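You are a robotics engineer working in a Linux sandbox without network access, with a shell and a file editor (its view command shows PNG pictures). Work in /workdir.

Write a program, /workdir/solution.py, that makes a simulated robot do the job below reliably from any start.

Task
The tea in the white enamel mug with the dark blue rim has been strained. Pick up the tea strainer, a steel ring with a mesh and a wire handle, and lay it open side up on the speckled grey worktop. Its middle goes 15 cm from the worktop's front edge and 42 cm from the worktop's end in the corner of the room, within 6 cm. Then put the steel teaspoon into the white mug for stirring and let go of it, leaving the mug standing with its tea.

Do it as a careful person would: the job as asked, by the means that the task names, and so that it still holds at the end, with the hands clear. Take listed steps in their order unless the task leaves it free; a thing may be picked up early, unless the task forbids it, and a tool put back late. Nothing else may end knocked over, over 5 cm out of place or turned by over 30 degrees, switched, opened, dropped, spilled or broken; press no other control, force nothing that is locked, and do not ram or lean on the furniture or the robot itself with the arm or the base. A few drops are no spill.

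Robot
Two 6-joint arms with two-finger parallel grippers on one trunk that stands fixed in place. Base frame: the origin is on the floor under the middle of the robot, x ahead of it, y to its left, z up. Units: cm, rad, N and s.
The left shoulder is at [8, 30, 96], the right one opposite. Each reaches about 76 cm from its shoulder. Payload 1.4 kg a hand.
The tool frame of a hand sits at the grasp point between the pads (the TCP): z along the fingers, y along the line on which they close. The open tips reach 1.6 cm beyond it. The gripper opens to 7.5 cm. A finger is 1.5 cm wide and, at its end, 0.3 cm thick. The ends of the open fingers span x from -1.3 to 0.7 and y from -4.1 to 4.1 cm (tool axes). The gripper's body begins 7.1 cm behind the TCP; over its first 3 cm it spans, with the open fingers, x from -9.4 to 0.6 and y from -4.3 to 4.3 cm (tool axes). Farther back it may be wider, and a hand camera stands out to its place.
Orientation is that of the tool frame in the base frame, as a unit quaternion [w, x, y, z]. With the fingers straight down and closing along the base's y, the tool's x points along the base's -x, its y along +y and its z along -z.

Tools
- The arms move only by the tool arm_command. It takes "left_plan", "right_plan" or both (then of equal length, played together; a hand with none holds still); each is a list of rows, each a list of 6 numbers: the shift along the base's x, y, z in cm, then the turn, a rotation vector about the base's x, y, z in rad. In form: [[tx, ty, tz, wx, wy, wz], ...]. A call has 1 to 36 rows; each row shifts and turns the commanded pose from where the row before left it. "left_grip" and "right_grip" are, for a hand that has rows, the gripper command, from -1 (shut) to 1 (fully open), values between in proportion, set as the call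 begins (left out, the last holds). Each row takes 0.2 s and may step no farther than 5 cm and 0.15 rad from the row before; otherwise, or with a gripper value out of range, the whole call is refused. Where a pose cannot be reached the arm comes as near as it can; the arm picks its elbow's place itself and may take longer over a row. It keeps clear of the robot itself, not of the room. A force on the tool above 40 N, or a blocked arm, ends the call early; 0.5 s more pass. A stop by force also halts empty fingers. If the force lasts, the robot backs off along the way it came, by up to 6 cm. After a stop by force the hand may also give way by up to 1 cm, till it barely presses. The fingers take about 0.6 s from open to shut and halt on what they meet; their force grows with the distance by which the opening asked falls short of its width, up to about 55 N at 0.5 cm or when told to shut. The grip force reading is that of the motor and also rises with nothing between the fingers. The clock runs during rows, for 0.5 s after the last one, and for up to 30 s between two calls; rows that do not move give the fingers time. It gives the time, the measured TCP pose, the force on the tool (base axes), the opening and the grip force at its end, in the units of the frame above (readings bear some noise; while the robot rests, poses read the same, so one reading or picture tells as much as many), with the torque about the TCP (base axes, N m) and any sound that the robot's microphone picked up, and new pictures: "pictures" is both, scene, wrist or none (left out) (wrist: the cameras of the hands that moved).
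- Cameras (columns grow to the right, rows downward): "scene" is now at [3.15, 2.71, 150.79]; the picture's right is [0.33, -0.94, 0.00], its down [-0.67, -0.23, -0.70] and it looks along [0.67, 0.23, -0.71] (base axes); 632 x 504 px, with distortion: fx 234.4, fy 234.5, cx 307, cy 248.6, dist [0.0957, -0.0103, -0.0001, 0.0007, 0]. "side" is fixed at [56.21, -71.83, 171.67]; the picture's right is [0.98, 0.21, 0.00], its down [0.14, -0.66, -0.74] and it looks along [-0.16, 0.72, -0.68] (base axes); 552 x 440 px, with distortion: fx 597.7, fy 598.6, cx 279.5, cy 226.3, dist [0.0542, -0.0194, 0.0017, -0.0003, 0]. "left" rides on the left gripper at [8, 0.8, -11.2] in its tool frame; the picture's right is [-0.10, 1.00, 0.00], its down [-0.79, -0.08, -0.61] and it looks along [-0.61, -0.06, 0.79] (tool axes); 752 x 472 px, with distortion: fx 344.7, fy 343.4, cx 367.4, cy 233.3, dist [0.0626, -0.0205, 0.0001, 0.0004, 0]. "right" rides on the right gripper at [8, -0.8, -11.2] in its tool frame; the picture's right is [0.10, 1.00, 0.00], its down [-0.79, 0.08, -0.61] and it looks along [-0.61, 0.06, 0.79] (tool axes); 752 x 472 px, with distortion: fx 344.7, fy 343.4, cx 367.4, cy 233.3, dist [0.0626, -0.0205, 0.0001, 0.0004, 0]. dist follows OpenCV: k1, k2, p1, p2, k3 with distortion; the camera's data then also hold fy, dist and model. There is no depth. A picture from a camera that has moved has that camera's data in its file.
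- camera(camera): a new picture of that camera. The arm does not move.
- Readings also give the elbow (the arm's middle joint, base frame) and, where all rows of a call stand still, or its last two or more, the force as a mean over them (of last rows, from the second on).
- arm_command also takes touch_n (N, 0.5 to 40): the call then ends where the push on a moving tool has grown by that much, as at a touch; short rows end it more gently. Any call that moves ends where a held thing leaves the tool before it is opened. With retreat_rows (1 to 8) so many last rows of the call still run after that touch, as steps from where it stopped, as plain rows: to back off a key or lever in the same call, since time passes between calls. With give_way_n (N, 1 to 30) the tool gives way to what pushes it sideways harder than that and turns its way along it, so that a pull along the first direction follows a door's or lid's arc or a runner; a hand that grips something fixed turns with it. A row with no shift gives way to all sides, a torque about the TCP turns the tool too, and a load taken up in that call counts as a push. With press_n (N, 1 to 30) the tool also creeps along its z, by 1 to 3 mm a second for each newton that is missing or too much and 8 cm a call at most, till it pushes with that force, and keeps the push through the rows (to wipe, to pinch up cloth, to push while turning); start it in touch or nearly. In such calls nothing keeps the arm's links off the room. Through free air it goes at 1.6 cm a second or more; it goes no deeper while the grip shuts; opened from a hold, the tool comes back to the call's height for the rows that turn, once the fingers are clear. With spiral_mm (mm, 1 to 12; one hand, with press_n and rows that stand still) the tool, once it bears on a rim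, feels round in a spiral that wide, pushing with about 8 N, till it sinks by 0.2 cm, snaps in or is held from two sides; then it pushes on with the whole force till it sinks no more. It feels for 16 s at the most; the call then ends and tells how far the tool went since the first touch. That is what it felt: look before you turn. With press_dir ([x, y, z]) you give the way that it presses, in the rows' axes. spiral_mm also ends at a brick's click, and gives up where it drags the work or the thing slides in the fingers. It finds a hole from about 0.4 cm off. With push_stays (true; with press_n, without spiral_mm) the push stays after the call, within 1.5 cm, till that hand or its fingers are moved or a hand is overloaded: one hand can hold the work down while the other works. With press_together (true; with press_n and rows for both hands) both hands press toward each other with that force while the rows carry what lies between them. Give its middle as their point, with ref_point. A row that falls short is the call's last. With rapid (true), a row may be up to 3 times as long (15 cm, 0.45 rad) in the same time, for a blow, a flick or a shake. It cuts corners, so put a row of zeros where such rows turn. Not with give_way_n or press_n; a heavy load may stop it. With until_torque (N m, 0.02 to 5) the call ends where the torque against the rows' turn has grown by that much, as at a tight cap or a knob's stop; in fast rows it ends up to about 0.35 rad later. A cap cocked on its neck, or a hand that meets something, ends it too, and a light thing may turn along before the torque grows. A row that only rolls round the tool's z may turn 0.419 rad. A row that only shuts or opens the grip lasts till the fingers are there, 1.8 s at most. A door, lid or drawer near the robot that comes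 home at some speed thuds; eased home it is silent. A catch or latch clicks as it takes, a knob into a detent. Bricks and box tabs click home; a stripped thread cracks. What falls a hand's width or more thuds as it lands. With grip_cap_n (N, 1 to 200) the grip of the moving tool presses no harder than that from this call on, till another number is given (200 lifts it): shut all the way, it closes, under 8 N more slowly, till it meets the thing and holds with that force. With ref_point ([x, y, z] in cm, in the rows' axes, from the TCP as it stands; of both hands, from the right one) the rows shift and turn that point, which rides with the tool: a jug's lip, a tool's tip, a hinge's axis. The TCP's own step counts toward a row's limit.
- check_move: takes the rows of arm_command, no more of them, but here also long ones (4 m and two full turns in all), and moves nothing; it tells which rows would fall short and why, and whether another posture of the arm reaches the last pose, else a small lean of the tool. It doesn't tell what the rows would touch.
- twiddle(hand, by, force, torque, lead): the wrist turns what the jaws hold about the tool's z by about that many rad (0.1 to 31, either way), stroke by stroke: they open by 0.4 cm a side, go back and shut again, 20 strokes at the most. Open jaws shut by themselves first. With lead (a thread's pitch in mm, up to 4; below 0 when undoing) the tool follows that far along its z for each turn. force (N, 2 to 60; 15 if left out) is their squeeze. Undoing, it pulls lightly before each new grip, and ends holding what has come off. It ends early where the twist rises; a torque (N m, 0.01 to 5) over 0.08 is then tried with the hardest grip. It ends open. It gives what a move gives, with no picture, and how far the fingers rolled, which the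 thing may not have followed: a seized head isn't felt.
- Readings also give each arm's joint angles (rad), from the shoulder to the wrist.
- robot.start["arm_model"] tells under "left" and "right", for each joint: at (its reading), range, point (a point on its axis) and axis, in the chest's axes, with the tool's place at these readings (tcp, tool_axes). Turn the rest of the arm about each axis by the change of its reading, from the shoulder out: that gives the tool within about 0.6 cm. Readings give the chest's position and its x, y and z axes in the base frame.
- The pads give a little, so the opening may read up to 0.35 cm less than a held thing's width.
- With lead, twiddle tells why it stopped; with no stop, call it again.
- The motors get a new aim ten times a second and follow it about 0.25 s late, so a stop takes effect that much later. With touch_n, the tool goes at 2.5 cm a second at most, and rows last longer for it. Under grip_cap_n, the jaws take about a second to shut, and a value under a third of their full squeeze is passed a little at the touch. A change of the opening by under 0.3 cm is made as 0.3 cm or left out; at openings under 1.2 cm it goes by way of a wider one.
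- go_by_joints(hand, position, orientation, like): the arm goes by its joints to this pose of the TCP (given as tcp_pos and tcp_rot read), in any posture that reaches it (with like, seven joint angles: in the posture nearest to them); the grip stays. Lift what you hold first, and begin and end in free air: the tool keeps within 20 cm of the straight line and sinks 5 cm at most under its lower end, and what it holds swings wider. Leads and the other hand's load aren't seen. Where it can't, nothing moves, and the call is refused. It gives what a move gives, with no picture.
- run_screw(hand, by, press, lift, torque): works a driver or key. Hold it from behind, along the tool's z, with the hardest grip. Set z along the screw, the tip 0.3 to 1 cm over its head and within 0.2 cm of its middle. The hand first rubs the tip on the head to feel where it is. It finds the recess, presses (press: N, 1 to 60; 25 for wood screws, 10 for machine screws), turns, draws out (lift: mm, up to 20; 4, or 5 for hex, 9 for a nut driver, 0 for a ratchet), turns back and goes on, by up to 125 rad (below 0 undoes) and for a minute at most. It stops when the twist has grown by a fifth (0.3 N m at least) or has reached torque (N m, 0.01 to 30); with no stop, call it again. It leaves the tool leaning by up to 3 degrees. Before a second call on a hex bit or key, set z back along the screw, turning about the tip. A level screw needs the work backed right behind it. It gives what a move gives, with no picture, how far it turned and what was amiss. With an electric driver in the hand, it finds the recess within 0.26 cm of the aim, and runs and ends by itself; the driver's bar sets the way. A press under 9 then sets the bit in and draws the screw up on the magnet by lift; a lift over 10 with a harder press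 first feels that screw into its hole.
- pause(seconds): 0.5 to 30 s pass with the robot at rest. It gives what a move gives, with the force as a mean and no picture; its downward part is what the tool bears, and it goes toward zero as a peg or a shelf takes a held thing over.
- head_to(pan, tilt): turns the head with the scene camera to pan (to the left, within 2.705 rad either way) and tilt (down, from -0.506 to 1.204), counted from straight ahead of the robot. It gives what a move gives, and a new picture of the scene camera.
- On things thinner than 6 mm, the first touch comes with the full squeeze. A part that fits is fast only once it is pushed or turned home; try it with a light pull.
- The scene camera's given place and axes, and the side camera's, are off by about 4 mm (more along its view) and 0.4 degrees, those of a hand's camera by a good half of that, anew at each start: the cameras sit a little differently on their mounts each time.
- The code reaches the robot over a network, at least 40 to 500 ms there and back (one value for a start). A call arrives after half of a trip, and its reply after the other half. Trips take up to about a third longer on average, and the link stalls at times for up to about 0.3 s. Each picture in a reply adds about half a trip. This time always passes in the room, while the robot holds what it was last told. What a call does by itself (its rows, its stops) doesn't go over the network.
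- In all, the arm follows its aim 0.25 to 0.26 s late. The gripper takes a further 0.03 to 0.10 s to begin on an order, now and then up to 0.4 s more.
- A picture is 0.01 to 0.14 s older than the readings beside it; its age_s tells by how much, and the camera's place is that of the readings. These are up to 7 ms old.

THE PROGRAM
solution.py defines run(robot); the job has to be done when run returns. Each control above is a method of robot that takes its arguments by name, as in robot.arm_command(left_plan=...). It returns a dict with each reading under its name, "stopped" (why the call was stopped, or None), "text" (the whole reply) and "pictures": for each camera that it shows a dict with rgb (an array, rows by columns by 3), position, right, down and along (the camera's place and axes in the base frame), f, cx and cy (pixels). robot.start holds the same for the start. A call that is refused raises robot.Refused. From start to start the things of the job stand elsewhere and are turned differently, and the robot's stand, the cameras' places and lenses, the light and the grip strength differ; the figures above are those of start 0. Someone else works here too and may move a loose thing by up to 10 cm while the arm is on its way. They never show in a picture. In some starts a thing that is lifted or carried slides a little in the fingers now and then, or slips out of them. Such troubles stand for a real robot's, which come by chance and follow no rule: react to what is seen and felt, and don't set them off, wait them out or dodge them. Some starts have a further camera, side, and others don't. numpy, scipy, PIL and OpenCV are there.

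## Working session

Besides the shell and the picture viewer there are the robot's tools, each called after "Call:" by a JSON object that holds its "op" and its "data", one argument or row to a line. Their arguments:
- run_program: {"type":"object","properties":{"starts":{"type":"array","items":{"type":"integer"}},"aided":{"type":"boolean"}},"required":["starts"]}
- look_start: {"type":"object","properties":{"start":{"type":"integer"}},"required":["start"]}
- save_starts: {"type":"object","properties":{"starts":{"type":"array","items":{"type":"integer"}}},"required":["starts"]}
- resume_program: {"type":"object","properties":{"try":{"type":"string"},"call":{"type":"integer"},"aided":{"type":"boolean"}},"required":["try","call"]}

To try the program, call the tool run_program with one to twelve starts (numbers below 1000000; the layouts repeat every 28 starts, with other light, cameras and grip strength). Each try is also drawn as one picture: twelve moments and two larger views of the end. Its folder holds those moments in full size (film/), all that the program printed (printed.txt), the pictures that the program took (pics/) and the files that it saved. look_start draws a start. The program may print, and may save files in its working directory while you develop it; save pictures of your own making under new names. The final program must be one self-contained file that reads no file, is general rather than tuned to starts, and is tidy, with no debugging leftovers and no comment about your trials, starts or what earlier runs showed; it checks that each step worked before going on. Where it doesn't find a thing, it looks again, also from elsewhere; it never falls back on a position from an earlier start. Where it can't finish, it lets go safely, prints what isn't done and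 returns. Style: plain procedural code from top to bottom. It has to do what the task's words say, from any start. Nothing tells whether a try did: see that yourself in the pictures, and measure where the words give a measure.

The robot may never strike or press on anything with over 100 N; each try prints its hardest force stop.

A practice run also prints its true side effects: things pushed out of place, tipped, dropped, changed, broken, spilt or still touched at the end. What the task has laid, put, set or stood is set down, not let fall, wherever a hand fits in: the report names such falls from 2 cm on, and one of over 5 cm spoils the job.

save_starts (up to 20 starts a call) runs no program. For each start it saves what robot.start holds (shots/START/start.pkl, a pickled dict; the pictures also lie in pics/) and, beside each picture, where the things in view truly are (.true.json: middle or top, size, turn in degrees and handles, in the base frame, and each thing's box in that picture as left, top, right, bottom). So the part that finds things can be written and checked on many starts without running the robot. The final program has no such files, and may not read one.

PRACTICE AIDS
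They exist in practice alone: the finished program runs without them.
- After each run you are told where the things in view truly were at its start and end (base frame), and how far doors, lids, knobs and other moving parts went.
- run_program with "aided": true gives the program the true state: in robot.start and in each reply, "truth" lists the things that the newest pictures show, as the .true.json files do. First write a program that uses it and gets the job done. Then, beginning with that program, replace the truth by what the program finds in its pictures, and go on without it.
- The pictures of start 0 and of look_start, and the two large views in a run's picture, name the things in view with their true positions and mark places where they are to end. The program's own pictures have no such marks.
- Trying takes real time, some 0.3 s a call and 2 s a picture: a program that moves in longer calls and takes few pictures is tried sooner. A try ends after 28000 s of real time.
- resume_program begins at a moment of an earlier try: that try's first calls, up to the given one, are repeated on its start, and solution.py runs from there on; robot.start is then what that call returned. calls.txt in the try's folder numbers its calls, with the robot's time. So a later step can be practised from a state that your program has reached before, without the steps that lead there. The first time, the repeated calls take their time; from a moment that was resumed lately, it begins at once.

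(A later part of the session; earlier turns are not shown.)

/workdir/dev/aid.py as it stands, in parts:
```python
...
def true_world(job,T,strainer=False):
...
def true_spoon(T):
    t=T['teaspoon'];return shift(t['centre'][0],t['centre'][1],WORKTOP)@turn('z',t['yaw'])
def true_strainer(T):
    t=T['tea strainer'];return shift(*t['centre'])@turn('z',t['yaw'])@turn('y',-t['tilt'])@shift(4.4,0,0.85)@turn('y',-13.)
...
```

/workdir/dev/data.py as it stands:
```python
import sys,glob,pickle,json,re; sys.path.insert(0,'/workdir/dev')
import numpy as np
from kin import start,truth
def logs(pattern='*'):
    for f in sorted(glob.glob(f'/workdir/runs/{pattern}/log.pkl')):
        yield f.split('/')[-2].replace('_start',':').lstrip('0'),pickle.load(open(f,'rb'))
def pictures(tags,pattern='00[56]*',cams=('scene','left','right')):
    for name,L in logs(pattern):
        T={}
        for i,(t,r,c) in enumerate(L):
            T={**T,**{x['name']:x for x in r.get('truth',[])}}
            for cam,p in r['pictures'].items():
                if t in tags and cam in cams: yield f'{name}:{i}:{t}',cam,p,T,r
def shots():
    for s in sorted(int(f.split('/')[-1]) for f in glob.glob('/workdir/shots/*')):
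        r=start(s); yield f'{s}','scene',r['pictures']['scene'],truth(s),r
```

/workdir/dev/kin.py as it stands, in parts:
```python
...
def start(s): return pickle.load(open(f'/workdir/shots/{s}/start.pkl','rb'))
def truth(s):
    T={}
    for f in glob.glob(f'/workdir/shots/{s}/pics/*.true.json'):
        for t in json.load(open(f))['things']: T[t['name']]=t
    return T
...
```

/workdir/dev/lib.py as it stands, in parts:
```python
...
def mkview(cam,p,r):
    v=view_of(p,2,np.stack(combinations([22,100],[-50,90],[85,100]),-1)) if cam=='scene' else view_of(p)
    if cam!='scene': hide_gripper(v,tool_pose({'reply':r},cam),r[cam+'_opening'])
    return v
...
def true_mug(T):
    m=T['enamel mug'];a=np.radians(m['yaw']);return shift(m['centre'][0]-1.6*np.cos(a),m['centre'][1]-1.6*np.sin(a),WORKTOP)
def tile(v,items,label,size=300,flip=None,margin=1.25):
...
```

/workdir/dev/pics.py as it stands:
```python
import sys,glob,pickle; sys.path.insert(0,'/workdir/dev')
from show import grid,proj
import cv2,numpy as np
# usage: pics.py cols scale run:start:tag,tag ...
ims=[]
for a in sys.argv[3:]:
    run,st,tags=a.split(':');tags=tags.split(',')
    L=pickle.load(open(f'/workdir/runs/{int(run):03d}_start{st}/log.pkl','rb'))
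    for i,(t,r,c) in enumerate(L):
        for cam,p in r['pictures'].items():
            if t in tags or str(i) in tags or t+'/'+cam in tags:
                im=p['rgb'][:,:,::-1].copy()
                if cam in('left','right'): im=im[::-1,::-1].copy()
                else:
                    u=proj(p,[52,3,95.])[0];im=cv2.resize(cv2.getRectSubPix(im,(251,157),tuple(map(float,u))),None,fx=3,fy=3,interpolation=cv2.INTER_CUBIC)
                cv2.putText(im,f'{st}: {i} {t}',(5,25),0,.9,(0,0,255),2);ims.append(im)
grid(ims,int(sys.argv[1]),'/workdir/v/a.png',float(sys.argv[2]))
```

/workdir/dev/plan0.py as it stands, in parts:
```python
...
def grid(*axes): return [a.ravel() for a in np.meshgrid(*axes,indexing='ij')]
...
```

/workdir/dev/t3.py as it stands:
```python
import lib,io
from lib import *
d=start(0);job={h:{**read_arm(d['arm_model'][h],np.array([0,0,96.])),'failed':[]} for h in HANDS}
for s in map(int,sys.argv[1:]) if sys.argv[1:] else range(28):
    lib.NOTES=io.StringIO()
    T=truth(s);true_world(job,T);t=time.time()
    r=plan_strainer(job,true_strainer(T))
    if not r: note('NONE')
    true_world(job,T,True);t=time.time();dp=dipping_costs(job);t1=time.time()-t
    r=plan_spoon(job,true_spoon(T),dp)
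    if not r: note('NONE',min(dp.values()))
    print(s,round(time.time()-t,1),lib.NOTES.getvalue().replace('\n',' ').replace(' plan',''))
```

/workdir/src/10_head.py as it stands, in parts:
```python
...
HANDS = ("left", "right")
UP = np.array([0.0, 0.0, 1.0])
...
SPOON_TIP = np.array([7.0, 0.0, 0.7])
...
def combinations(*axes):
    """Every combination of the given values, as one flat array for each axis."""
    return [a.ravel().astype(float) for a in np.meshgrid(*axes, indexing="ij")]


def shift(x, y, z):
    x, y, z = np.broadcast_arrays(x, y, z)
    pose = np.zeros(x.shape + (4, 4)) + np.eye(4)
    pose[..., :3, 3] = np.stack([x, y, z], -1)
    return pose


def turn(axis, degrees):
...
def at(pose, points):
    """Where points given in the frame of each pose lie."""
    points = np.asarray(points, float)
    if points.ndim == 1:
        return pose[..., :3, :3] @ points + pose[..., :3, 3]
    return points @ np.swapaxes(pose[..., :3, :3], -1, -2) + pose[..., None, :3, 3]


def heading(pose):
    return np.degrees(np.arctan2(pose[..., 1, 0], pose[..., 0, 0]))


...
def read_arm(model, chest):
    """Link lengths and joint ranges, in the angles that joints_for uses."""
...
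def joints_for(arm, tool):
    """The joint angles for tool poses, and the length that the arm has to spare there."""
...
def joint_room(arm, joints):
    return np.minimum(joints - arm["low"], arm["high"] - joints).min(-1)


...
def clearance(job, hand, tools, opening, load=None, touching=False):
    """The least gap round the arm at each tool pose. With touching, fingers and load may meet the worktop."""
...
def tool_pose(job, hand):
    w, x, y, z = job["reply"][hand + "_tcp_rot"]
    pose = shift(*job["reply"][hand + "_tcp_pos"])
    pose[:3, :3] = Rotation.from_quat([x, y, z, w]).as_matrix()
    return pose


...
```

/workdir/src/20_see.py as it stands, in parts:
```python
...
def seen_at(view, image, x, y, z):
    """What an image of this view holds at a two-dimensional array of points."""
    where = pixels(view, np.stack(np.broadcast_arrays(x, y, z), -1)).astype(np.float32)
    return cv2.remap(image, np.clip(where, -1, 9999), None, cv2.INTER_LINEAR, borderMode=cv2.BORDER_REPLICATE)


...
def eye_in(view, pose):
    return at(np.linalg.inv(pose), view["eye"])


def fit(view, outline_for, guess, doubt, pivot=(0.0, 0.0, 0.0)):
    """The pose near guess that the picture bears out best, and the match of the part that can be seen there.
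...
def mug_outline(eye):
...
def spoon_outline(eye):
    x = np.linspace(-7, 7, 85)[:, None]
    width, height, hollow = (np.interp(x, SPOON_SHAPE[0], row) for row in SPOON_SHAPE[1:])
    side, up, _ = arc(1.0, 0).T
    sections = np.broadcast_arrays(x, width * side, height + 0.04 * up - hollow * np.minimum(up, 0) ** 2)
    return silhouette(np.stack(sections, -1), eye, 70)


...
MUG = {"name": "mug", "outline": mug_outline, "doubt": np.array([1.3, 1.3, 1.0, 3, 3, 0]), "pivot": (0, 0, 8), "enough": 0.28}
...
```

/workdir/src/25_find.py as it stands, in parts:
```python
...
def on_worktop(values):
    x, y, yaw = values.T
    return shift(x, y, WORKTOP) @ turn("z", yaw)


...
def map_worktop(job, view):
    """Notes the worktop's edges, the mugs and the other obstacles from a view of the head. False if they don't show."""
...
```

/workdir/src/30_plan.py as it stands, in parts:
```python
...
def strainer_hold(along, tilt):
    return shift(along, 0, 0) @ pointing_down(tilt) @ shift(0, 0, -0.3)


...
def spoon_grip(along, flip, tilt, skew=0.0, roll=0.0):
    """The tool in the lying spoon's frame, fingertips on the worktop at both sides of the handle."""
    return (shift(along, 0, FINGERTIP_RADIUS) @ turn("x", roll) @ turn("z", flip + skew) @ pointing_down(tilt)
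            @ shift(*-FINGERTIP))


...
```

View /workdir/start0/pics/000_scene.png

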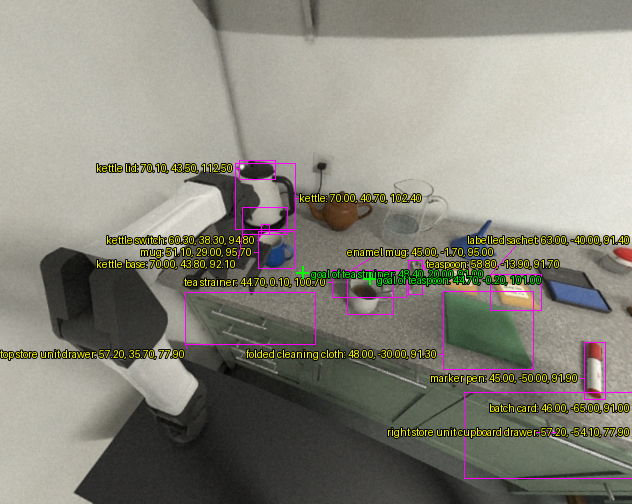

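```bash
cd /workdir && python3 dev/t3.py; cat runs/010_start17/notes.txt | head -40; head -30 runs/010_start4/notes.txt
```

```text
0 1.5 strainer [left -11.6 25 0 0 0.55 1.13] spoon [right -3.3 0 30 0 0 0.01 1.26] 
1 1.5 strainer [left -11.6 30 0 7 1.14 1.34] spoon [right -3.3 0 45 0 0 0 1.71] 
2 2.4 strainer [left -11.6 25 0 0 0.58 0.77] spoon [right 1 180 40 0 8 1.07 to 51.9 -10 -150 0 2.05 6.12] 
3 1.7 strainer [left -11.6 25 0 0 0.55 0.76] spoon [right -3.3 0 30 0 0 0 1.28] 
4 1.5 strainer [left -11.6 25 0 7 0.81 1] spoon [right -3.3 0 40 0 0 0 1.75] 
5 2.5 strainer [left -11.6 35 0 0 0.94 2.89] spoon [right -3.3 180 35 0 0 0.13 to 47.9 -12 -180 0 3.3 6.53] 
6 2.0 strainer [left -11.6 25 0 0 0.55 0.74] spoon [left -3.3 0 35 0 0 0 1.17] 
7 2.5 strainer [left -11.6 25 0 7 0.81 1.03] spoon [right -3.3 180 25 12 -8 3.4 5.86] 
8 2.7 strainer [left -11.6 25 0 0 0.55 0.74] spoon [right 1 180 35 0 0 0 to 50.9 -16 -180 0 1.87 4.87] 
9 1.3 strainer [left -11.6 25 0 14 1.57 1.77] spoon [right -3.3 0 50 12 0 1.14 2.93] 
10 2.5 strainer [left -11.6 25 0 7 0.81 1.07] spoon [right -3.3 180 25 0 -8 2.62 5.08] 
11 2.0 strainer [left -11.6 25 0 7 0.81 1.07] spoon [right 1 180 40 0 8 1.08 to 49.9 -16 -180 0 2.82 6.9] 
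12 1.1 strainer [left -11.6 35 0 0 0.9 2.72] spoon [right -4.4 0 40 0 0 0.95 2.31] 
13 1.8 strainer [left -11.6 25 0 0 0.55 2.13] spoon [right -3.3 180 20 0 0 2.97 4.56] 
14 1.5 strainer [left -11.6 40 0 14 2.25 2.44] spoon [right -3.3 180 35 12 -8 3.81 6.5] 
15 1.7 strainer [left -11.6 25 0 7 0.81 1] spoon [right -3.3 0 35 0 0 0.03 1.47] 
16 1.6 strainer [left -11.6 25 0 7 0.81 1] spoon [right -3.3 0 45 0 0 0.29 1.74] 
17 1.4 strainer [left -11.6 40 10 21 4.45 4.67] spoon [right 1 180 35 0 -8 1.67 to 58.9 -8 -60 45 5.12 13.08] 
18 1.5 strainer [left -11.6 25 0 7 0.81 3.71] spoon [right -3.3 0 45 0 0 0.71 2.15] 
19 1.1 strainer [left -11.6 35 0 0 0.93 3.46] spoon [right -3.3 0 45 0 0 1 2.44] 
20 1.1 strainer [left -11.6 25 0 7 0.81 1] spoon [right -3.3 0 40 0 0 0 1.55] 
21 1.7 strainer [left -11.6 40 0 7 1.45 1.64] spoon [right -3.3 0 40 -24 0 2.58 4.4] 
22 1.1 strainer [left -11.6 45 0 14 2.4 2.59] spoon [right -3.3 0 45 -12 0 1.38 3.46] 
23 1.1 strainer [left -11.6 35 0 14 1.92 2.11] spoon [right -3.3 0 45 0 0 0 1.75] 
24 1.7 strainer [left -11.6 45 0 14 2.43 2.62] spoon [right -3.3 180 35 0 -16 9.87 12.56] 
25 1.9 strainer [left -11.6 25 0 7 0.81 2.05] spoon [right -3.3 180 35 0 0 1.41 to 47.9 -12 -165 0 3.08 7.49] 
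26 1.5 strainer [left -11.6 35 0 0 0.91 2.09] spoon [right -4.4 180 50 48 0 7.28 to 47.9 -16 -180 0 3.44 14.02] 
27 1.1 strainer [left -11.6 25 0 7 0.85 1.06] spoon [right -3.3 0 40 0 0 0 1.78] 
edges 0.04 20.03 0.49
mugs 0.32 0.31
strainer on mug 0.16
strainer plan [left -11.6 40 10 21 5.9 6.11]
  look -6 0 3 -15 hid 0.04 steep 9.99 cost 8.3
  see mug 1 score 0.39 moved [-0.3 0 -1 -2.3 -0.5 -0]
  see strainer 0.4 score 0.36 moved [0.1 0.1 -0.4 0.3 1.6 0.8]
  see strainer 0.55 score 0.3 moved [-0.1 0.4 0.6 -1.5 1.1 1.7]
  see strainer 0.25 score 0.29 moved [0.1 0.1 -0 -0.3 0.6 1]
  13 shut open 0.21 Fz 2.6 true [66.7 2 101] -89 69 off [0.6 -0.4 -0]
SETBACK 13 the fingers haven't got the strainer by its handle
mugs 0.4 0.3
strainer on mug 0.06
strainer on worktop 0.13 [70.84 -8.34] 13.78
strainer plan [left -9 45 -10 -21 4.34 4.54]
  look -3 6 3 -15 hid 0.04 steep 16.18 cost 6.74
  see strainer 1 score 0.12 moved [-1.9 -2.7 1.6 7.1 4.7 5.7]
SETBACK 20 the strainer isn't where it was expected
mugs 0.4 0.3
strainer on mug 0.05
strainer on worktop 0.14 [74.39 -4.48] 163.17
SETBACK 22 no grip on the strainer is within reach
mugs 0.4 0.29
strainer on mug 0.06
strainer on worktop 0.13 [65.16 -7.11] -165.44
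SETBACK 23 no grip on the strainer is within reach
mugs 0.39 0.29
strainer on mug 0.06
strainer on worktop 0.12 [68.64 -2.17] 162.05
SETBACK 24 no grip on the strainer is within reach
mugs 0.39 0.29
strainer on mug 0.06
strainer on worktop 0.11 [74.36 -4.49] 163.27
SETBACK 25 no grip on the strainer is within reach
mugs 0.4 0.31
strainer on mug 0.06
strainer on worktop 0.13 [68.58 -2.09] 162.43
SETBACK 26 no grip on the strainer is within reach
mugs 0.39 0.31
strainer on mug 0.06
edges 0.04 12.4 0.27
mugs 0.33 0.26
strainer on mug 0.11
SETBACK 4 no grip on the strainer is within reach
mugs 0.32 0.25
strainer on mug 0.11
SETBACK 5 no grip on the strainer is within reach
mugs 0.33 0.25
strainer on mug 0.12
strainer plan [left -7 45 10 7 3.49 3.88]
  look -3 0 3 -15 hid 0.22 steep 14.75 cost 8.43
  see mug 1 score 0.38 moved [0.3 -0.8 1.5 -5.5 -1.1 -0.1]
  see strainer 0.4 score 0.39 moved [-0.2 -0.1 -0.6 1.4 2.1 5.9]
  see strainer 0.55 score 0.38 moved [-0.3 -0.2 0 0.7 0.9 1.8]
  see strainer 0.25 score 0.39 moved [0.3 -0.1 0.1 -1.6 0.7 -2.3]
  15 shut open 1.71 Fz 1.3 true [50.5 8.7 100.7] -79 10 off [-1.1 0.5 -0.8]
  16 lifted open 1.71 Fz -4.3 true [50.2 8.8 102.7] -79 10 off [-0.9 0.3 -0.9]
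  17 over open 1.71 Fz 2 true [51.4 20.7 96.4] 2 10 off [-0.5 0.4 -1.1]
  touch [0.09 0.09 0.11 0.07 0.1] [2.5 3.2 2.5 3.9 3.6 5.6] lag 2.02
  23 down open 1.71 Fz 5.6 true [52.4 20.3 93.7] 2 6 off [-0.4 0.4 -1.1]
  25 laid open 4.99 Fz -2.6 true [52 20.1 93.4] 3 3 off [0.6 -0.2 -4.2]
  look -6 0 3 -15 hid 0 steep 26.23 cost 4.18
  see strainer 1 score 0.28 moved [0.4 -1.1 1.3 0.9 -3.5 -1.4]
mugs 0.37 0.25
strainer on mug 0.06
strainer on worktop 0.14 [56.5 20.24] 40.65
laid off goal 1.94
mugs 0.37 0.25
spoon on worktop 0.46 [53.79 -7.43] 55.34
spoon plan [right -3.3 0 40 0 0 0.03 1.67]
```

```bash
cd /workdir && cat > dev/moves.py <<'E'
from data import *
import sys
for name,L in logs(sys.argv[1] if sys.argv[1:] else '*'):
    T={};out=[]
    for i,(t,r,c) in enumerate(L):
        for x in r.get('truth',[]):
            n=x['name']
            if n in T and 'centre' in x:
                d=np.linalg.norm(np.array(x['centre'])-T[n][1]['centre'])
                near=min(np.linalg.norm(np.array(L[k][1][h+'_tcp_pos'])-T[n][1]['centre']) for h in('left','right') for k in range(T[n][0],i+1) if L[k][1][h+'_opening']<2) if any(L[k][1][h+'_opening']<2 for h in('left','right') for k in range(T[n][0],i+1)) else 99
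                if d>1.2 and (near>12 or 'mug' in n): out.append(f"{n}@{T[n][0]}-{i}({t}) {d:.1f} dyaw {x['yaw']-T[n][1]['yaw']}")
            T[n]=(i,x)
    print(name,out)
E
cd dev && python3 moves.py; cat ../runs/010_start5/notes.txt | cut -c1-170 | sed -n 14,70p
```

```text
  22 down open 1.71 Fz 5.5 true [51.9 23.2 94] -49 8 off [0.6 -0.2 -0.1]
  24 laid open 5 Fz -2.3 true [51.4 23.1 93.4] -48 3 off [0.8 -0.2 -4.1]
  look 0 0 3 -15 hid 0.03 steep 34.71 cost 2.79
  see strainer 1 score 0.27 moved [0.6 0.1 -0 -1.6 -0.7 -3.3]
mugs 0.39 0.27
strainer on mug 0.05
strainer on worktop 0.2 [54.3 20.07] -51.42
laid off goal 2.2
mugs 0.38 0.27
spoon on worktop 0.52 [55.68 -12.89] -164.91
spoon plan [right -3.3 180 40 0 0 0.11 to 47.5 -12 -180 0 3.25 6.46]
  look -6 0 3 -15 hid 0 steep 42.03 cost 1.86
  see spoon 1 score 0.37 moved [-1.3 0 -1.9 -0.6 -0.8 1]
  see spoon 0.55 score 0.35 moved [0.4 -0 0.8 -1.2 -0.2 -0.6]
  touch [0.36 0.37 0.2 0.04 0.03] [2.9 2 1.4 4.2 6.1 7.4] lag 1.75
  tip over seen [-0.43 -0.06 0.69] over worktop -0.46
  see spoon 0.3 score 0.34 moved [0.8 0.1 0.6 -0.3 0.2 0.4]
  tip over seen [-1.2 -0.16 0.12]
  48 shut open 0.06 Fz 3.7 true [56.4 -12.1 92] -153 95 off [1.6 -0.1 0.4]
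SETBACK 48 the fingers haven't got the spoon by its handle
mugs 0.39 0.27
spoon on worktop 0.51 [57.32 -12.65] -154.17
spoon plan [right -2.2 180 35 0 0 0.47 to 47.5 -12 -180 0 3.33 6.88]
  look -3 -6 3 0 hid 0 steep 34.89 cost 2.15
  see spoon 1 score 0.25 moved [-0.9 -0.4 -1.3 1.3 0.1 2.5]
  see spoon 0.55 score 0.3 moved [-0 0.4 -0.4 0.2 3 0.3]
  touch [0.02 0.02 0.01] [5.9 7.9 8.6 9.7] lag 2.38
  tip over seen [0.05 0.05 1.3] over worktop -0.34
  see spoon 0.3 score 0.25 moved [0 0.1 0.4 0.7 0.3 -0.6]
  tip over seen [0.02 -0.05 0.91]
  69 shut open 0.69 Fz 3.8 true [56.8 -12.2 91.7] -149 8 off [1.5 -0.2 0.6]
  70 lifted open 0.69 Fz -1.9 true [56.4 -12.3 93.9] -149 8 off [1.5 -0.3 0.4]
  touch [0.38 0.41 0.17 0.2 0.25 0.08] [1.7 1.2 0.9 1.2 1.5 2.5 2.5] lag 1
  78 put open 0.69 Fz 2.5 true [46.2 -11.8 91.8] -178 6 off [1.7 -0.1 0.6]
mugs 0.39 0.27
spoon on worktop 0.49 [45.45 -11.66] 176.52
spoon plan [right -3.3 180 20 0 0 0.17 1.77]
  look -6 -3 3 0 hid 0.01 steep 47.26 cost 1.15
  see spoon 1 score 0.38 moved [-1.7 0 -1.5 1.6 -1.9 3.6]
  see spoon 0.55 score 0.43 moved [0.2 0.1 -0 -1.2 -1.9 0.1]
  touch [0.03 0.02 -0] [5.7 7.6 7.3 10.2] lag 2.27
  tip over seen [-0.04 -0.03 1.45] over worktop -0.28
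  see spoon 0.3 score 0.34 moved [-0.3 -0.1 0 -0.5 -0.4 0.2]
  tip over seen [0.25 0.03 1.46]
  99 shut open 0.72 Fz 7.7 true [46.3 -11.5 91.7] -178 2 off [1 -0.2 0.4]
  100 lifted open 0.73 Fz 0.6 true [46.1 -11.6 94.8] -178 2 off [1 -0.1 0.3]
  look -18 0 0 -15 hid 0.28 steep 18.64 cost 11.4
  see mug 1 score 0.26 moved [0.7 2.9 -1.5 0.9 -0.6 0]
SETBACK 102 the mug isn't where it was expected
mugs 0.39 0.27
spoon on worktop 0.49 [46.25 -11.47] 174.67
spoon plan [right -3.3 180 20 0 0 0.15 1.75]
  look -6 -3 3 0 hid 0.03 steep 47.36 cost 1.31
  see spoon 1 score 0.37 moved [-1.4 -0.1 -1.7 -1.3 -1.1 4.2]
  see spoon 0.55 score 0.41 moved [0.1 0.2 -0 -0.5 -1.3 0.2]
  touch [0.02 0.02 0.01] [7.6 8.9 7.9 9.9] lag 2.37
  tip over seen [-0.08 -0.12 1.61] over worktop -0.31Traceback (most recent call last):
  File "/workdir/dev/moves.py", line 11, in <module>
    if d>1.2 and (near>12 or 'mug' in n): out.append(f"{n}@{T[n][0]}-{i}({t}) {d:.1f} dyaw {x['yaw']-T[n][1]['yaw']}")
                                                                                            ~^^^^^^^
KeyError: 'yaw'
```

```bash
cd /workdir && python3 dev/pics.py 4 0.5 10:0:over,done 10:3:over,done 10:5:over,done 10:13:over,done 10:16:over,done 10:23:over,done 10:26:over,done 10:4:over,done; python3 dev/pics.py 6 0.42 10:0:over,done 10:3:over,done 10:5:over,done 10:13:over,done 10:16:over,done 10:23:over,done 10:26:over,done 10:4:over,done
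```

```text
(no output)
```

View /workdir/v/a.png

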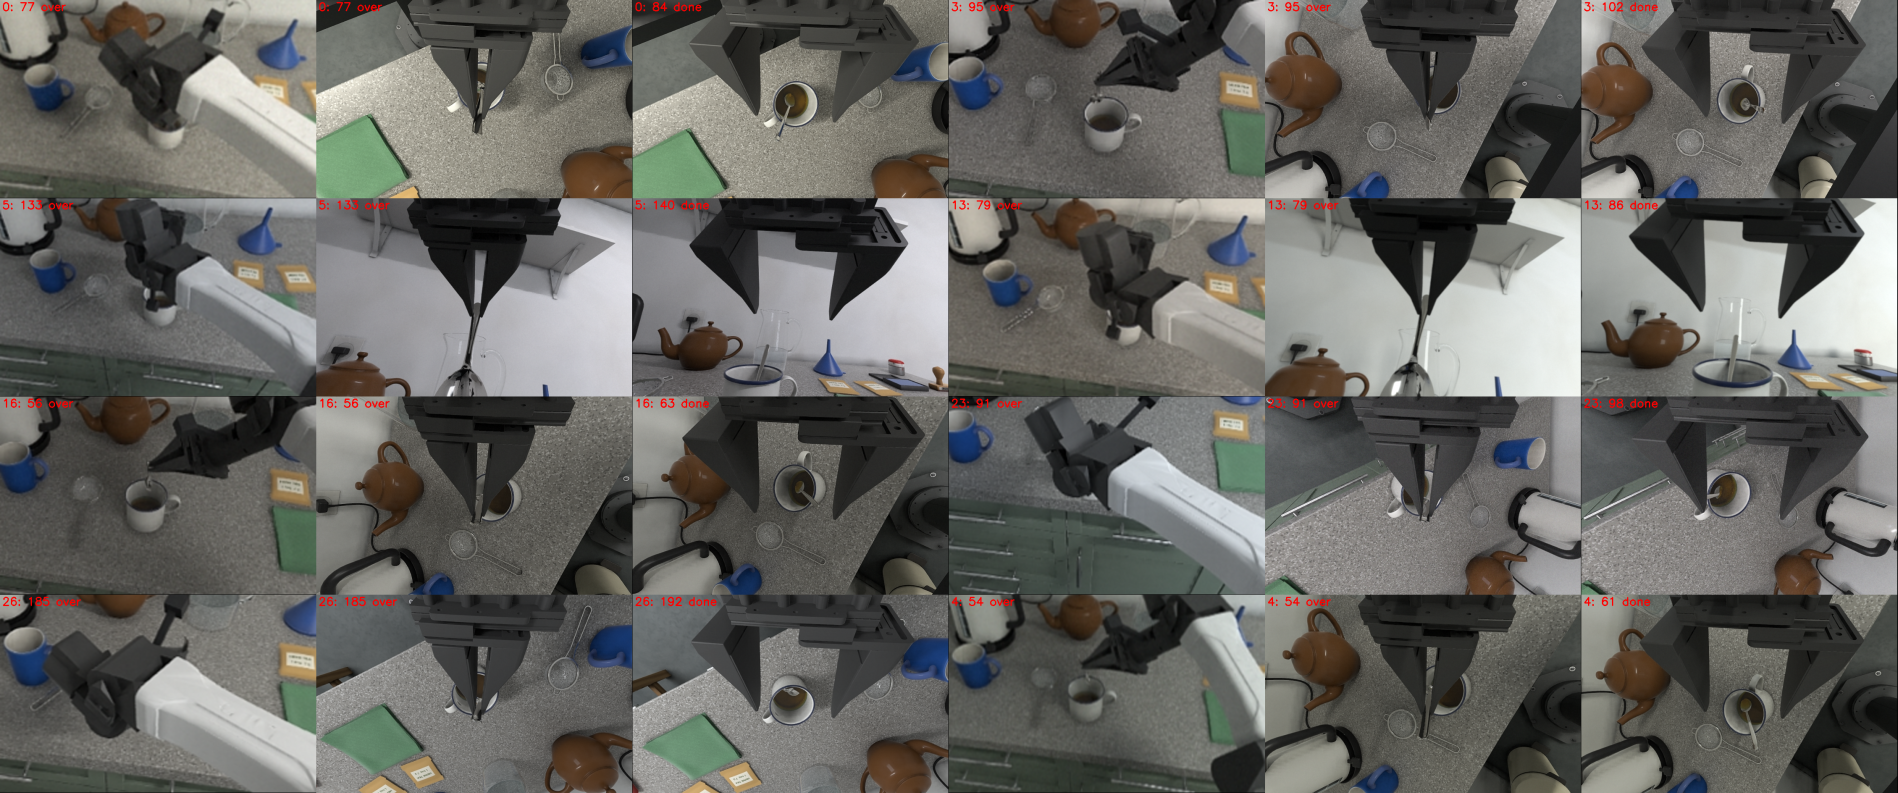

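```bash
cd /workdir/dev && sed -i "s/ dyaw {x\['yaw'\]-T\[n\]\[1\]\['yaw'\]}/ dyaw {x.get('yaw',0)-T[n][1].get('yaw',0)}/" moves.py && python3 moves.py
```

```text
3:0 ['labelled sachet@3-16() 13.0 dyaw 0', 'labelled sachet@16-16() 13.0 dyaw 0', 'mug@16-17() 2.8 dyaw -26.0', 'labelled sachet@16-17() 13.0 dyaw 0', 'labelled sachet@17-17() 13.0 dyaw 0', 'labelled sachet@17-18() 13.0 dyaw 0', 'labelled sachet@18-18() 13.0 dyaw 0', 'folded cleaning cloth@18-19() 3.0 dyaw 0', 'labelled sachet@18-19() 13.0 dyaw 0', 'labelled sachet@19-19() 13.0 dyaw 0']
4:0 ['labelled sachet@11-12() 13.0 dyaw 0', 'labelled sachet@13-14() 13.0 dyaw 0', 'labelled sachet@17-17(l4) 13.0 dyaw 0', 'labelled sachet@17-18() 13.0 dyaw 0', 'labelled sachet@18-19(r0) 13.0 dyaw 0', 'labelled sachet@19-19(r0) 13.0 dyaw 0', 'labelled sachet@19-20(r1) 13.0 dyaw 0', 'labelled sachet@20-20(r1) 13.0 dyaw 0', 'labelled sachet@20-21(r2) 13.0 dyaw 0', 'labelled sachet@21-21(r2) 13.0 dyaw 0', 'teaspoon@21-22(r3) 5.1 dyaw 5.0', 'labelled sachet@21-22(r3) 13.0 dyaw 0', 'labelled sachet@22-22(r3) 13.0 dyaw 0', 'teaspoon@22-23(r4) 2.3 dyaw 0.0', 'labelled sachet@22-23(r4) 13.0 dyaw 0', 'labelled sachet@23-23(r4) 13.0 dyaw 0']
5:1 []
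5:3 ['teaspoon@24-25(arm_command) 8.1 dyaw -1.0', 'enamel mug@39-40(arm_command) 1.4 dyaw 0.0', 'enamel mug@40-41(arm_command) 9.0 dyaw -15.0', 'teaspoon@43-44(arm_command) 1.5 dyaw -4.0', 'enamel mug@43-44(arm_command) 6.0 dyaw -8.0', 'teaspoon@45-46(arm_command) 2.7 dyaw 21.0', 'enamel mug@46-47(arm_command) 5.3 dyaw -330.0', 'enamel mug@47-48(arm_command) 87.3 dyaw -7.0', 'enamel mug@48-49(p_done) 7.9 dyaw 56.0', 'enamel mug@49-50(arm_command) 8.1 dyaw 31.0']
6:11 []
6:13 []
6:17 []
6:2 ['enamel mug@65-66(arm_command) 5.0 dyaw 37.0', 'enamel mug@71-72(arm_command) 103.4 dyaw 96.0']
6:21 []
6:23 ['teaspoon@38-39(p_over) 23.8 dyaw 6.0', 'teaspoon@39-40(p_over) 47.5 dyaw -2.0', 'teaspoon@40-41(arm_command) 6.7 dyaw -16.0']
6:3 []
6:5 []
8:1 []
9:16 []
9:18 []
9:4 ['teaspoon@5-6(arm_command) 5.6 dyaw 5.0', 'teaspoon@124-125(arm_command) 1.3 dyaw -10.0']
10:0 ['teaspoon@35-36(arm_command) 6.4 dyaw -8.0']
10:13 []
10:14 []
10:16 []
10:17 []
10:2 ['teaspoon@61-62(arm_command) 6.1 dyaw 1.0', 'teaspoon@62-63(hover) 1.5 dyaw -2.0']
10:23 ['teaspoon@33-34(arm_command) 10.0 dyaw -4.0']
10:24 []
10:26 ['teaspoon@60-61(arm_command) 1.6 dyaw -1.0']
10:3 ['teaspoon@39-40(arm_command) 5.5 dyaw 3.0', 'teaspoon@97-98(arm_command) 1.4 dyaw 14.0']
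10:4 []
10:5 []
```

```bash
cd /workdir/dev && cat > t8.py <<'E'
from lib import *
import re
for name,L in logs('0[01][08]*'):
    run,st=name.split(':')
    txt=open(glob.glob(f'/workdir/runs/{int(run):03d}_start{st}/'+('notes.txt' if int(run)>8 else 'printed.txt'))[0]).read()
    m=re.findall(r'spoon plan \[(\w+) (\S+) (\S+) (\S+)',txt)
    for i,(t,r,c) in enumerate(L):
        if t=='over':
            T={x['name']:x for x in r['truth']}
            hand=m[-1][0];al,fl,ti=map(float,m[-1][1:])
            P=tool_pose({'reply':r},hand)@np.linalg.inv(spoon_grip(al,fl,ti))
            s=T['teaspoon']
            print(name,fl,ti,'open',r[hand+'_opening'],{k:s[k] for k in s if k not in('name','box','camera','boxes')},'pred',at(P,[0,0,.7]).round(1),round(heading(P)),round(np.degrees(np.arccos(P[2,2]))),'slope',round(np.degrees(np.arcsin(-P[2,0]))), re.findall(r'mug offset (\[.*\])',txt)[-1])
E
python3 t8.py
```

```text
Traceback (most recent call last):
  File "/workdir/dev/t8.py", line 10, in <module>
    hand=m[-1][0];al,fl,ti=map(float,m[-1][1:])
         ~^^^^
IndexError: list index out of range
```

```bash
cd /workdir/dev && sed -i "s/0\[01\]\[08\]\*/010*/" t8.py && python3 t8.py
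```

```text
10:0 0.0 30.0 open 0.66 {'centre': [45.1, -2.4, 106.7], 'size': [14.0, 2.9, 1.4], 'yaw': 118.0, 'tilt': 71, 'foot_top_z': [99.8, 113.6], 'handles': [[45.4, -3.0, 108.5]]} pred [ 45.2  -2.7 107.6] 107 73 slope 66 [0.5 -0.67 0.6]
10:13 180.0 20.0 open 0.7 {'centre': [47.5, -2.1, 106.1], 'size': [14.0, 2.9, 1.4], 'yaw': 165.0, 'tilt': 58, 'foot_top_z': [99.8, 112.4], 'handles': [[48.5, -2.4, 107.7]]} pred [ 47.2  -1.9 107. ] 166 58 slope 58 [-1.07 0.71 0.42]
10:16 0.0 45.0 open 0.71 {'centre': [46.3, 4.9, 106.9], 'size': [14.0, 2.9, 1.4], 'yaw': 10.0, 'tilt': 88, 'foot_top_z': [99.9, 113.9], 'handles': [[45.5, 4.8, 108.7]]} pred [ 45.9   4.9 108.4] 14 89 slope 66 [-0.08 0.27 1.11]
10:23 0.0 45.0 open 0.7 {'centre': [54.5, 2.5, 106.9], 'size': [14.0, 2.9, 1.4], 'yaw': 41.0, 'tilt': 92, 'foot_top_z': [100.1, 113.6], 'handles': [[53.8, 1.9, 108.5]]} pred [ 54.5   2.3 107.6] 46 97 slope 59 [-0.59 -2.05 0.67]
10:26 0.0 50.0 open 0.62 {'centre': [47.1, -1.1, 108.0], 'size': [14.0, 2.9, 1.4], 'yaw': -7.0, 'tilt': 106, 'foot_top_z': [101.0, 115.0], 'handles': [[46.4, -1.0, 109.8]]} pred [ 46.7  -0.3 108.1] 3 110 slope 66 [-1.4 0.67 0.49]
10:3 0.0 30.0 open 0.12 {'centre': [42.6, 4.7, 107.8], 'size': [14.0, 2.9, 1.4], 'yaw': 7.0, 'tilt': 114, 'foot_top_z': [101.1, 114.6], 'handles': [[41.9, 4.6, 109.6]]} pred [ 42.5   4.7 108.2] -32 72 slope 66 [0.02 0.72 0.73]
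10:4 0.0 40.0 open 0.62 {'centre': [48.2, 8.0, 106.8], 'size': [14.0, 2.9, 1.4], 'yaw': -6.0, 'tilt': 81, 'foot_top_z': [99.8, 113.9], 'handles': [[47.4, 8.2, 108.6]]} pred [ 48.4   8.8 108.9] 14 90 slope 66 [1.79 1.44 1.6]
10:5 180.0 20.0 open 0.74 {'centre': [53.0, 1.2, 106.5], 'size': [14.0, 2.9, 1.4], 'yaw': 167.0, 'tilt': 54, 'foot_top_z': [100.4, 112.6], 'handles': [[54.2, 1.0, 108.0]]} pred [ 54.5   0.9 106.7] 166 57 slope 57 [1.8 -0.53 -0.51]
```

```bash
cd /workdir/dev && cat > t8.py <<'E'
from lib import *
import re
for s in range(6):
    t=truth(s)['teaspoon'];print(at(np.linalg.inv(true_spoon({'teaspoon':t})),t['handles'][0]).round(2),t['centre'][2],t['tilt'],end='; ')
print()
for name,L in logs('010*'):
    run,st=name.split(':')
    txt=open(f'/workdir/runs/{int(run):03d}_start{st}/notes.txt').read()
    m=re.findall(r'spoon plan \[(\w+) (\S+) (\S+) (\S+)',txt)
    for i,(t,r,c) in enumerate(L):
        if t=='over':
            T={x['name']:x for x in r['truth']}
            hand=m[-1][0];al,fl,ti=map(float,m[-1][1:])
            P=tool_pose({'reply':r},hand)@np.linalg.inv(spoon_grip(al,fl,ti))
            s=T['teaspoon'];d=np.array(s['centre'])-s['handles'][0];d/=np.linalg.norm(d)
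            tip=s['centre']+7*d
            mug=true_mug(T)
            print(name,fl,ti,'true-pred tip',(tip-at(P,SPOON_TIP)).round(1),'grip pt',(s['centre']+al*d-at(P,[al,0,.7])).round(1),'tip-mug',(tip-mug[:3,3]).round(1), re.findall(r'mug offset (\[.*\])',txt)[-1])
E
python3 t8.py
```

```text
[-1.91 -0.03  0.7 ] 91.7 0; [-1.96 -0.03  0.7 ] 91.7 0; [-1.96 -0.08  0.7 ] 91.7 0; [-1.9  -0.01  0.7 ] 91.7 0; [-1.92 -0.01  0.7 ] 91.7 0; [-1.99 -0.02  0.7 ] 91.7 0; 
10:0 0.0 30.0 true-pred tip [-0.3 -0.3 -1.1] grip pt [ 0.   0.5 -0.9] tip-mug [-0.7 -0.1  9.1] [0.5 -0.67 0.6]
10:13 180.0 20.0 true-pred tip [ 0.2  0.1 -0.9] grip pt [ 0.3 -0.3 -1. ] tip-mug [-0.9  1.1  9.2] [-1.07 0.71 0.42]
10:16 0.0 45.0 true-pred tip [ 0.4 -0.3 -1.5] grip pt [ 0.3  0.2 -1.5] tip-mug [ 0.5 -0.3  9.5] [-0.08 0.27 1.11]
10:23 0.0 45.0 true-pred tip [ 0.2 -0.1 -0.7] grip pt [-0.1  0.3 -0.7] tip-mug [ 0.2 -0.8  9.8] [-0.59 -2.05 0.67]
10:26 0.0 50.0 true-pred tip [ 0.1 -1.3 -0.2] grip pt [ 0.5 -0.5 -0.1] tip-mug [-0.1  0.3 10.5] [-1.4 0.67 0.49]
10:3 0.0 30.0 true-pred tip [ 0.2  1.9 -0.6] grip pt [ 0.1 -0.9 -0.4] tip-mug [ 0.4  2.  10.3] [0.02 0.72 0.73]
10:4 0.0 40.0 true-pred tip [-0.2 -2.2 -2.1] grip pt [-0.2 -0.1 -2.1] tip-mug [ 1.  -0.9  9.4] [1.79 1.44 1.6]
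10:5 180.0 20.0 true-pred tip [-2.2  0.1  0.2] grip pt [-1.2  0.4 -0.4] tip-mug [-1.1 -0.3 10.1] [1.8 -0.53 -0.51]
```

```bash
cd /workdir/dev && cat > t8.py <<'E'
from lib import *
import re,lib,io
lib.NOTES=io.StringIO()
ims=[]
for name,L in logs(sys.argv[1] if sys.argv[1:] else '010*'):
    run,st=name.split(':')
    txt=open(f'/workdir/runs/{int(run):03d}_start{st}/notes.txt').read()
    m=re.findall(r'spoon plan \[(\w+) (\S+) (\S+) (\S+)',txt)
    for i,(t,r,c) in enumerate(L):
        if t=='survey': sv=r
        if t=='at': atr=r
        if t=='over':
            T={x['name']:x for x in r['truth']}
            hand=m[-1][0];al,fl,ti=map(float,m[-1][1:])
            P=tool_pose({'reply':r},hand)@np.linalg.inv(spoon_grip(al,fl,ti))
            s=T['teaspoon'];d=np.array(s['centre'])-s['handles'][0];d/=np.linalg.norm(d)
            tip=s['centre']+7*d
            mug=true_mug(T)
            job={'ruled out':[],'laid':None};v=mkview('scene',sv['pictures']['scene'],sv);map_worktop(job,v)
            sp=re.findall(r'spoon on worktop \S+ \[(\S+) (\S+)\] (\S+)',txt)[-1];sp=on_worktop(np.array(sp,float))
            pick=(tool_pose({'reply':atr},hand)[:3,3]-(sp@spoon_grip(al,fl,ti))[:3,3])
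            v=mkview(hand,r['pictures'][hand],r)
            hid=seen_at(v,v['hidden'],*at(job['mug'],mug_outline(eye_in(v,job['mug']))).T).mean()
            seen,sc=fit(v,mug_outline,job['mug'],MUG['doubt'],MUG['pivot'])
            need=(at(P,SPOON_TIP)-tip)+mug[:3,3]-job['mug'][:3,3]
            print(name,fl,'needed',need.round(1),'head err',(job['mug'][:2,3]-mug[:2,3]).round(1),'pick',pick.round(1),'look',(at(seen,8*UP)-at(job['mug'],8*UP)).round(1),'hid %.2f sc %.2f'%(hid,sc))
            if fl==0: ims.append(tile(v,[(mug_outline(eye_in(v,seen)),seen,(0,255,0)),(spoon_outline(eye_in(v,P)),P,(0,0,255))],name,380))
grid(ims,3,'/workdir/v/a.png',1)
E
python3 t8.py
```

```text
10:0 0.0 needed [ 1.  -0.2  1.1] head err [-0.7  0.5] pick [ 0.9 -1.   0.3] look [-0.4 -1.7  0.3] hid 1.00 sc 0.00
10:13 180.0 needed [-0.7 -0.4  0.9] head err [0.5 0.3] pick [-0.4  0.   0.3] look [ 0. -0. -0.] hid 1.00 sc 0.00
10:16 0.0 needed [-0.1  0.5  1.5] head err [-0.3 -0.2] pick [-0.5  0.3  0.7] look [-0.1  0.8  0.5] hid 0.55 sc 0.32
10:23 0.0 needed [-0.7 -1.   0.7] head err [0.5 1.1] pick [-1.3 -1.  -0.1] look [-0.1 -2.  -0.3] hid 1.00 sc 0.21
10:26 0.0 needed [-1.   0.7  0.2] head err [0.9 0.5] pick [-0.8  0.1  0.9] look [-1.4  0.5  0.9] hid 0.77 sc 0.14
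10:3 0.0 needed [-0.2 -1.6  0.6] head err [-0.  -0.3] pick [0.5 0.9 0.7] look [ 0.   1.4 -0.2] hid 0.61 sc 0.29
10:4 0.0 needed [1.  2.5 2.1] head err [-0.8 -0.3] pick [1.6 1.  1.9] look [1.1 2.4 0.8] hid 0.48 sc 0.35
10:5 180.0 needed [ 2.3 -0.2 -0.2] head err [-0.1  0.1] pick [ 1.3  0.1 -0.3] look [ 0. -0. -0.] hid 1.00 sc 0.00
```

View /workdir/v/a.png

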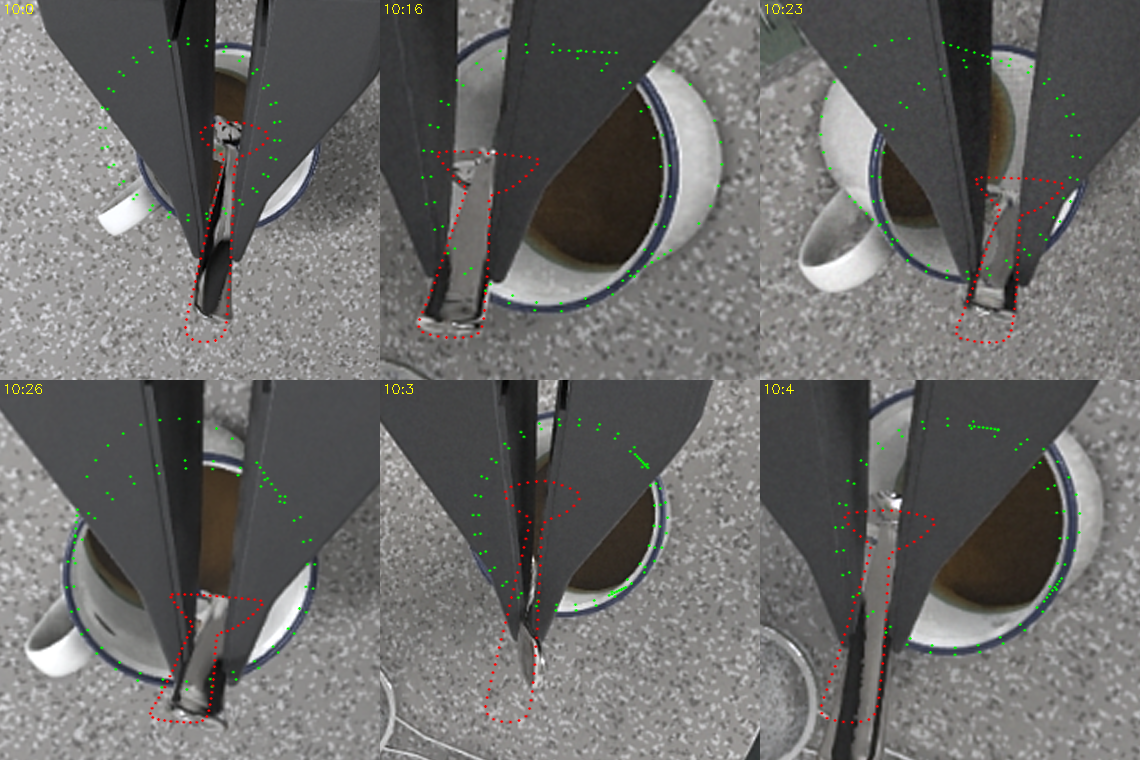

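```bash
cd /workdir/dev && cat > t9.py <<'E'
from lib import *
d=start(0);job={h:{**read_arm(d['arm_model'][h],np.array([0,0,96.])),'failed':[]} for h in HANDS}
print(job['left']['links'],job['left']['wrist'],job['left']['shoulder'],np.degrees(job['left']['low']).round(),np.degrees(job['left']['high']).round())
for s in [17,913,14,910,22,918,24,23,919,9,905]:
    T=truth(s);true_world(job,T);S=true_strainer(T)
    out=[]
    for R in (0,7,14,18,21):
        along,tilt=combinations([-11.6,-10.8,-9,-7,-6],np.arange(0,71,5))
        tools=S@shift(along,0,0)@turn('x',R+0.)@strainer_hold(0,tilt)
        j,sp=joints_for(job['left'],tools);g=np.minimum(*[clearance(job,'left',tools,o,touching=True) for o in (5,1.6)])
        sp=np.where((g>0.6)&(joint_room(job['left'],j)>0.05),sp,-9);i=sp.argmax()
        out.append(f'r{R}: {sp[i]:.1f} ({along[i]},{tilt[i]:.0f},g{g[i]:.1f})')
    print(s,S[:3,3].round(1),round(heading(S)),*out)
for s in [17,913,24,26,14,910,7,903,2,11,907,21,917]:
    T=truth(s);P=true_spoon(T);true_world(job,T);print(s,'spoon',P[:2,3],round(heading(P)),'mug',job['mug'][:2,3].round(1),'front',round(job['front'],1))
E
python3 t9.py
```

```text
[26.40265676 25.22083178  7.39705258] [-4.40379474e+00 -1.41642266e-03 -1.66355990e+01] (2+0j) [-173.  -28. -161. -102.  -88. -118.] [148. 178.  12.  74.  88. 118.]
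17 [ 64.7  -2.1 102.2] -90 r0: -6.2 (-10.8,50,g0.7) r7: -3.0 (-10.8,50,g0.7) r14: -0.0 (-10.8,50,g0.6) r18: 0.9 (-11.6,45,g1.4) r21: 2.1 (-11.6,45,g1.4)
913 [ 64.7  -2.1 102.2] -90 r0: -6.2 (-10.8,50,g0.7) r7: -3.0 (-10.8,50,g0.7) r14: -0.0 (-10.8,50,g0.6) r18: 0.9 (-11.6,45,g1.4) r21: 2.1 (-11.6,45,g1.4)
14 [ 58.1   1.6 102.2] -90 r0: -9.0 (-11.6,0,g1.3) r7: 2.6 (-10.8,50,g0.7) r14: 5.8 (-10.8,50,g0.6) r18: 6.8 (-11.6,45,g1.4) r21: 8.1 (-11.6,45,g1.4)
910 [ 58.1   1.6 102.2] -90 r0: -9.0 (-11.6,0,g1.3) r7: 2.6 (-10.8,50,g0.7) r14: 5.8 (-10.8,50,g0.6) r18: 6.8 (-11.6,45,g1.4) r21: 8.1 (-11.6,45,g1.4)
22 [ 58.6   1.6 102.2] -90 r0: -9.0 (-11.6,0,g1.3) r7: 2.1 (-10.8,50,g0.7) r14: 5.3 (-10.8,50,g0.6) r18: 6.4 (-11.6,45,g1.4) r21: 7.6 (-11.6,45,g1.4)
918 [ 58.6   1.6 102.2] -90 r0: -9.0 (-11.6,0,g1.3) r7: 2.1 (-10.8,50,g0.7) r14: 5.3 (-10.8,50,g0.6) r18: 6.4 (-11.6,45,g1.4) r21: 7.6 (-11.6,45,g1.4)
24 [ 58.7   1.6 102.2] -90 r0: -9.0 (-11.6,0,g1.3) r7: 2.0 (-10.8,50,g0.7) r14: 5.2 (-10.8,50,g0.6) r18: 6.3 (-11.6,45,g1.4) r21: 7.6 (-11.6,45,g1.4)
23 [ 56.9   1.6 102.2] -90 r0: 0.4 (-10.8,50,g0.7) r7: 3.7 (-10.8,50,g0.7) r14: 6.9 (-10.8,50,g0.6) r18: 7.9 (-11.6,45,g1.4) r21: 9.2 (-11.6,45,g1.4)
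919 [ 56.9   1.6 102.2] -90 r0: 0.4 (-10.8,50,g0.7) r7: 3.7 (-10.8,50,g0.7) r14: 6.9 (-10.8,50,g0.6) r18: 7.9 (-11.6,45,g1.4) r21: 9.2 (-11.6,45,g1.4)
9 [ 53.    6.6 102.2] -90 r0: 1.8 (-10.8,40,g0.9) r7: 5.4 (-10.8,50,g0.7) r14: 8.8 (-10.8,50,g0.6) r18: 10.4 (-10.8,45,g0.6) r21: 11.8 (-10.8,45,g0.6)
905 [ 53.    6.6 102.2] -90 r0: 1.8 (-10.8,40,g0.9) r7: 5.4 (-10.8,50,g0.7) r14: 8.8 (-10.8,50,g0.6) r18: 10.4 (-10.8,45,g0.6) r21: 11.8 (-10.8,45,g0.6)
17 spoon [ 62.6 -11.2] -172 mug [64.7  1.9] front 53.4
913 spoon [ 62.6 -11.2] -172 mug [64.7  1.9] front 53.4
24 spoon [ 61.4 -14.1] 180 mug [58.7  5.6] front 53.4
26 spoon [63.9 -8.5] 137 mug [49.7 -1.7] front 38.4
14 spoon [ 58.9 -16.2] 142 mug [58.1  5.6] front 53.4
910 spoon [ 58.9 -16.2] 142 mug [58.1  5.6] front 53.4
7 spoon [52.2 -6.9] 159 mug [49.7  7.1] front 38.4
903 spoon [52.2 -6.9] 159 mug [49.7  7.1] front 38.4
2 spoon [59.4 -8.2] -107 mug [44.7  5.6] front 38.4
11 spoon [ 63.7 -13.6] -127 mug [49.7  1.1] front 38.4
907 spoon [ 63.7 -13.6] -127 mug [49.7  1.1] front 38.4
21 spoon [ 55.8 -13.9] 97 mug [54.   5.6] front 38.4
917 spoon [ 55.8 -13.9] 97 mug [54.   5.6] front 38.4
```

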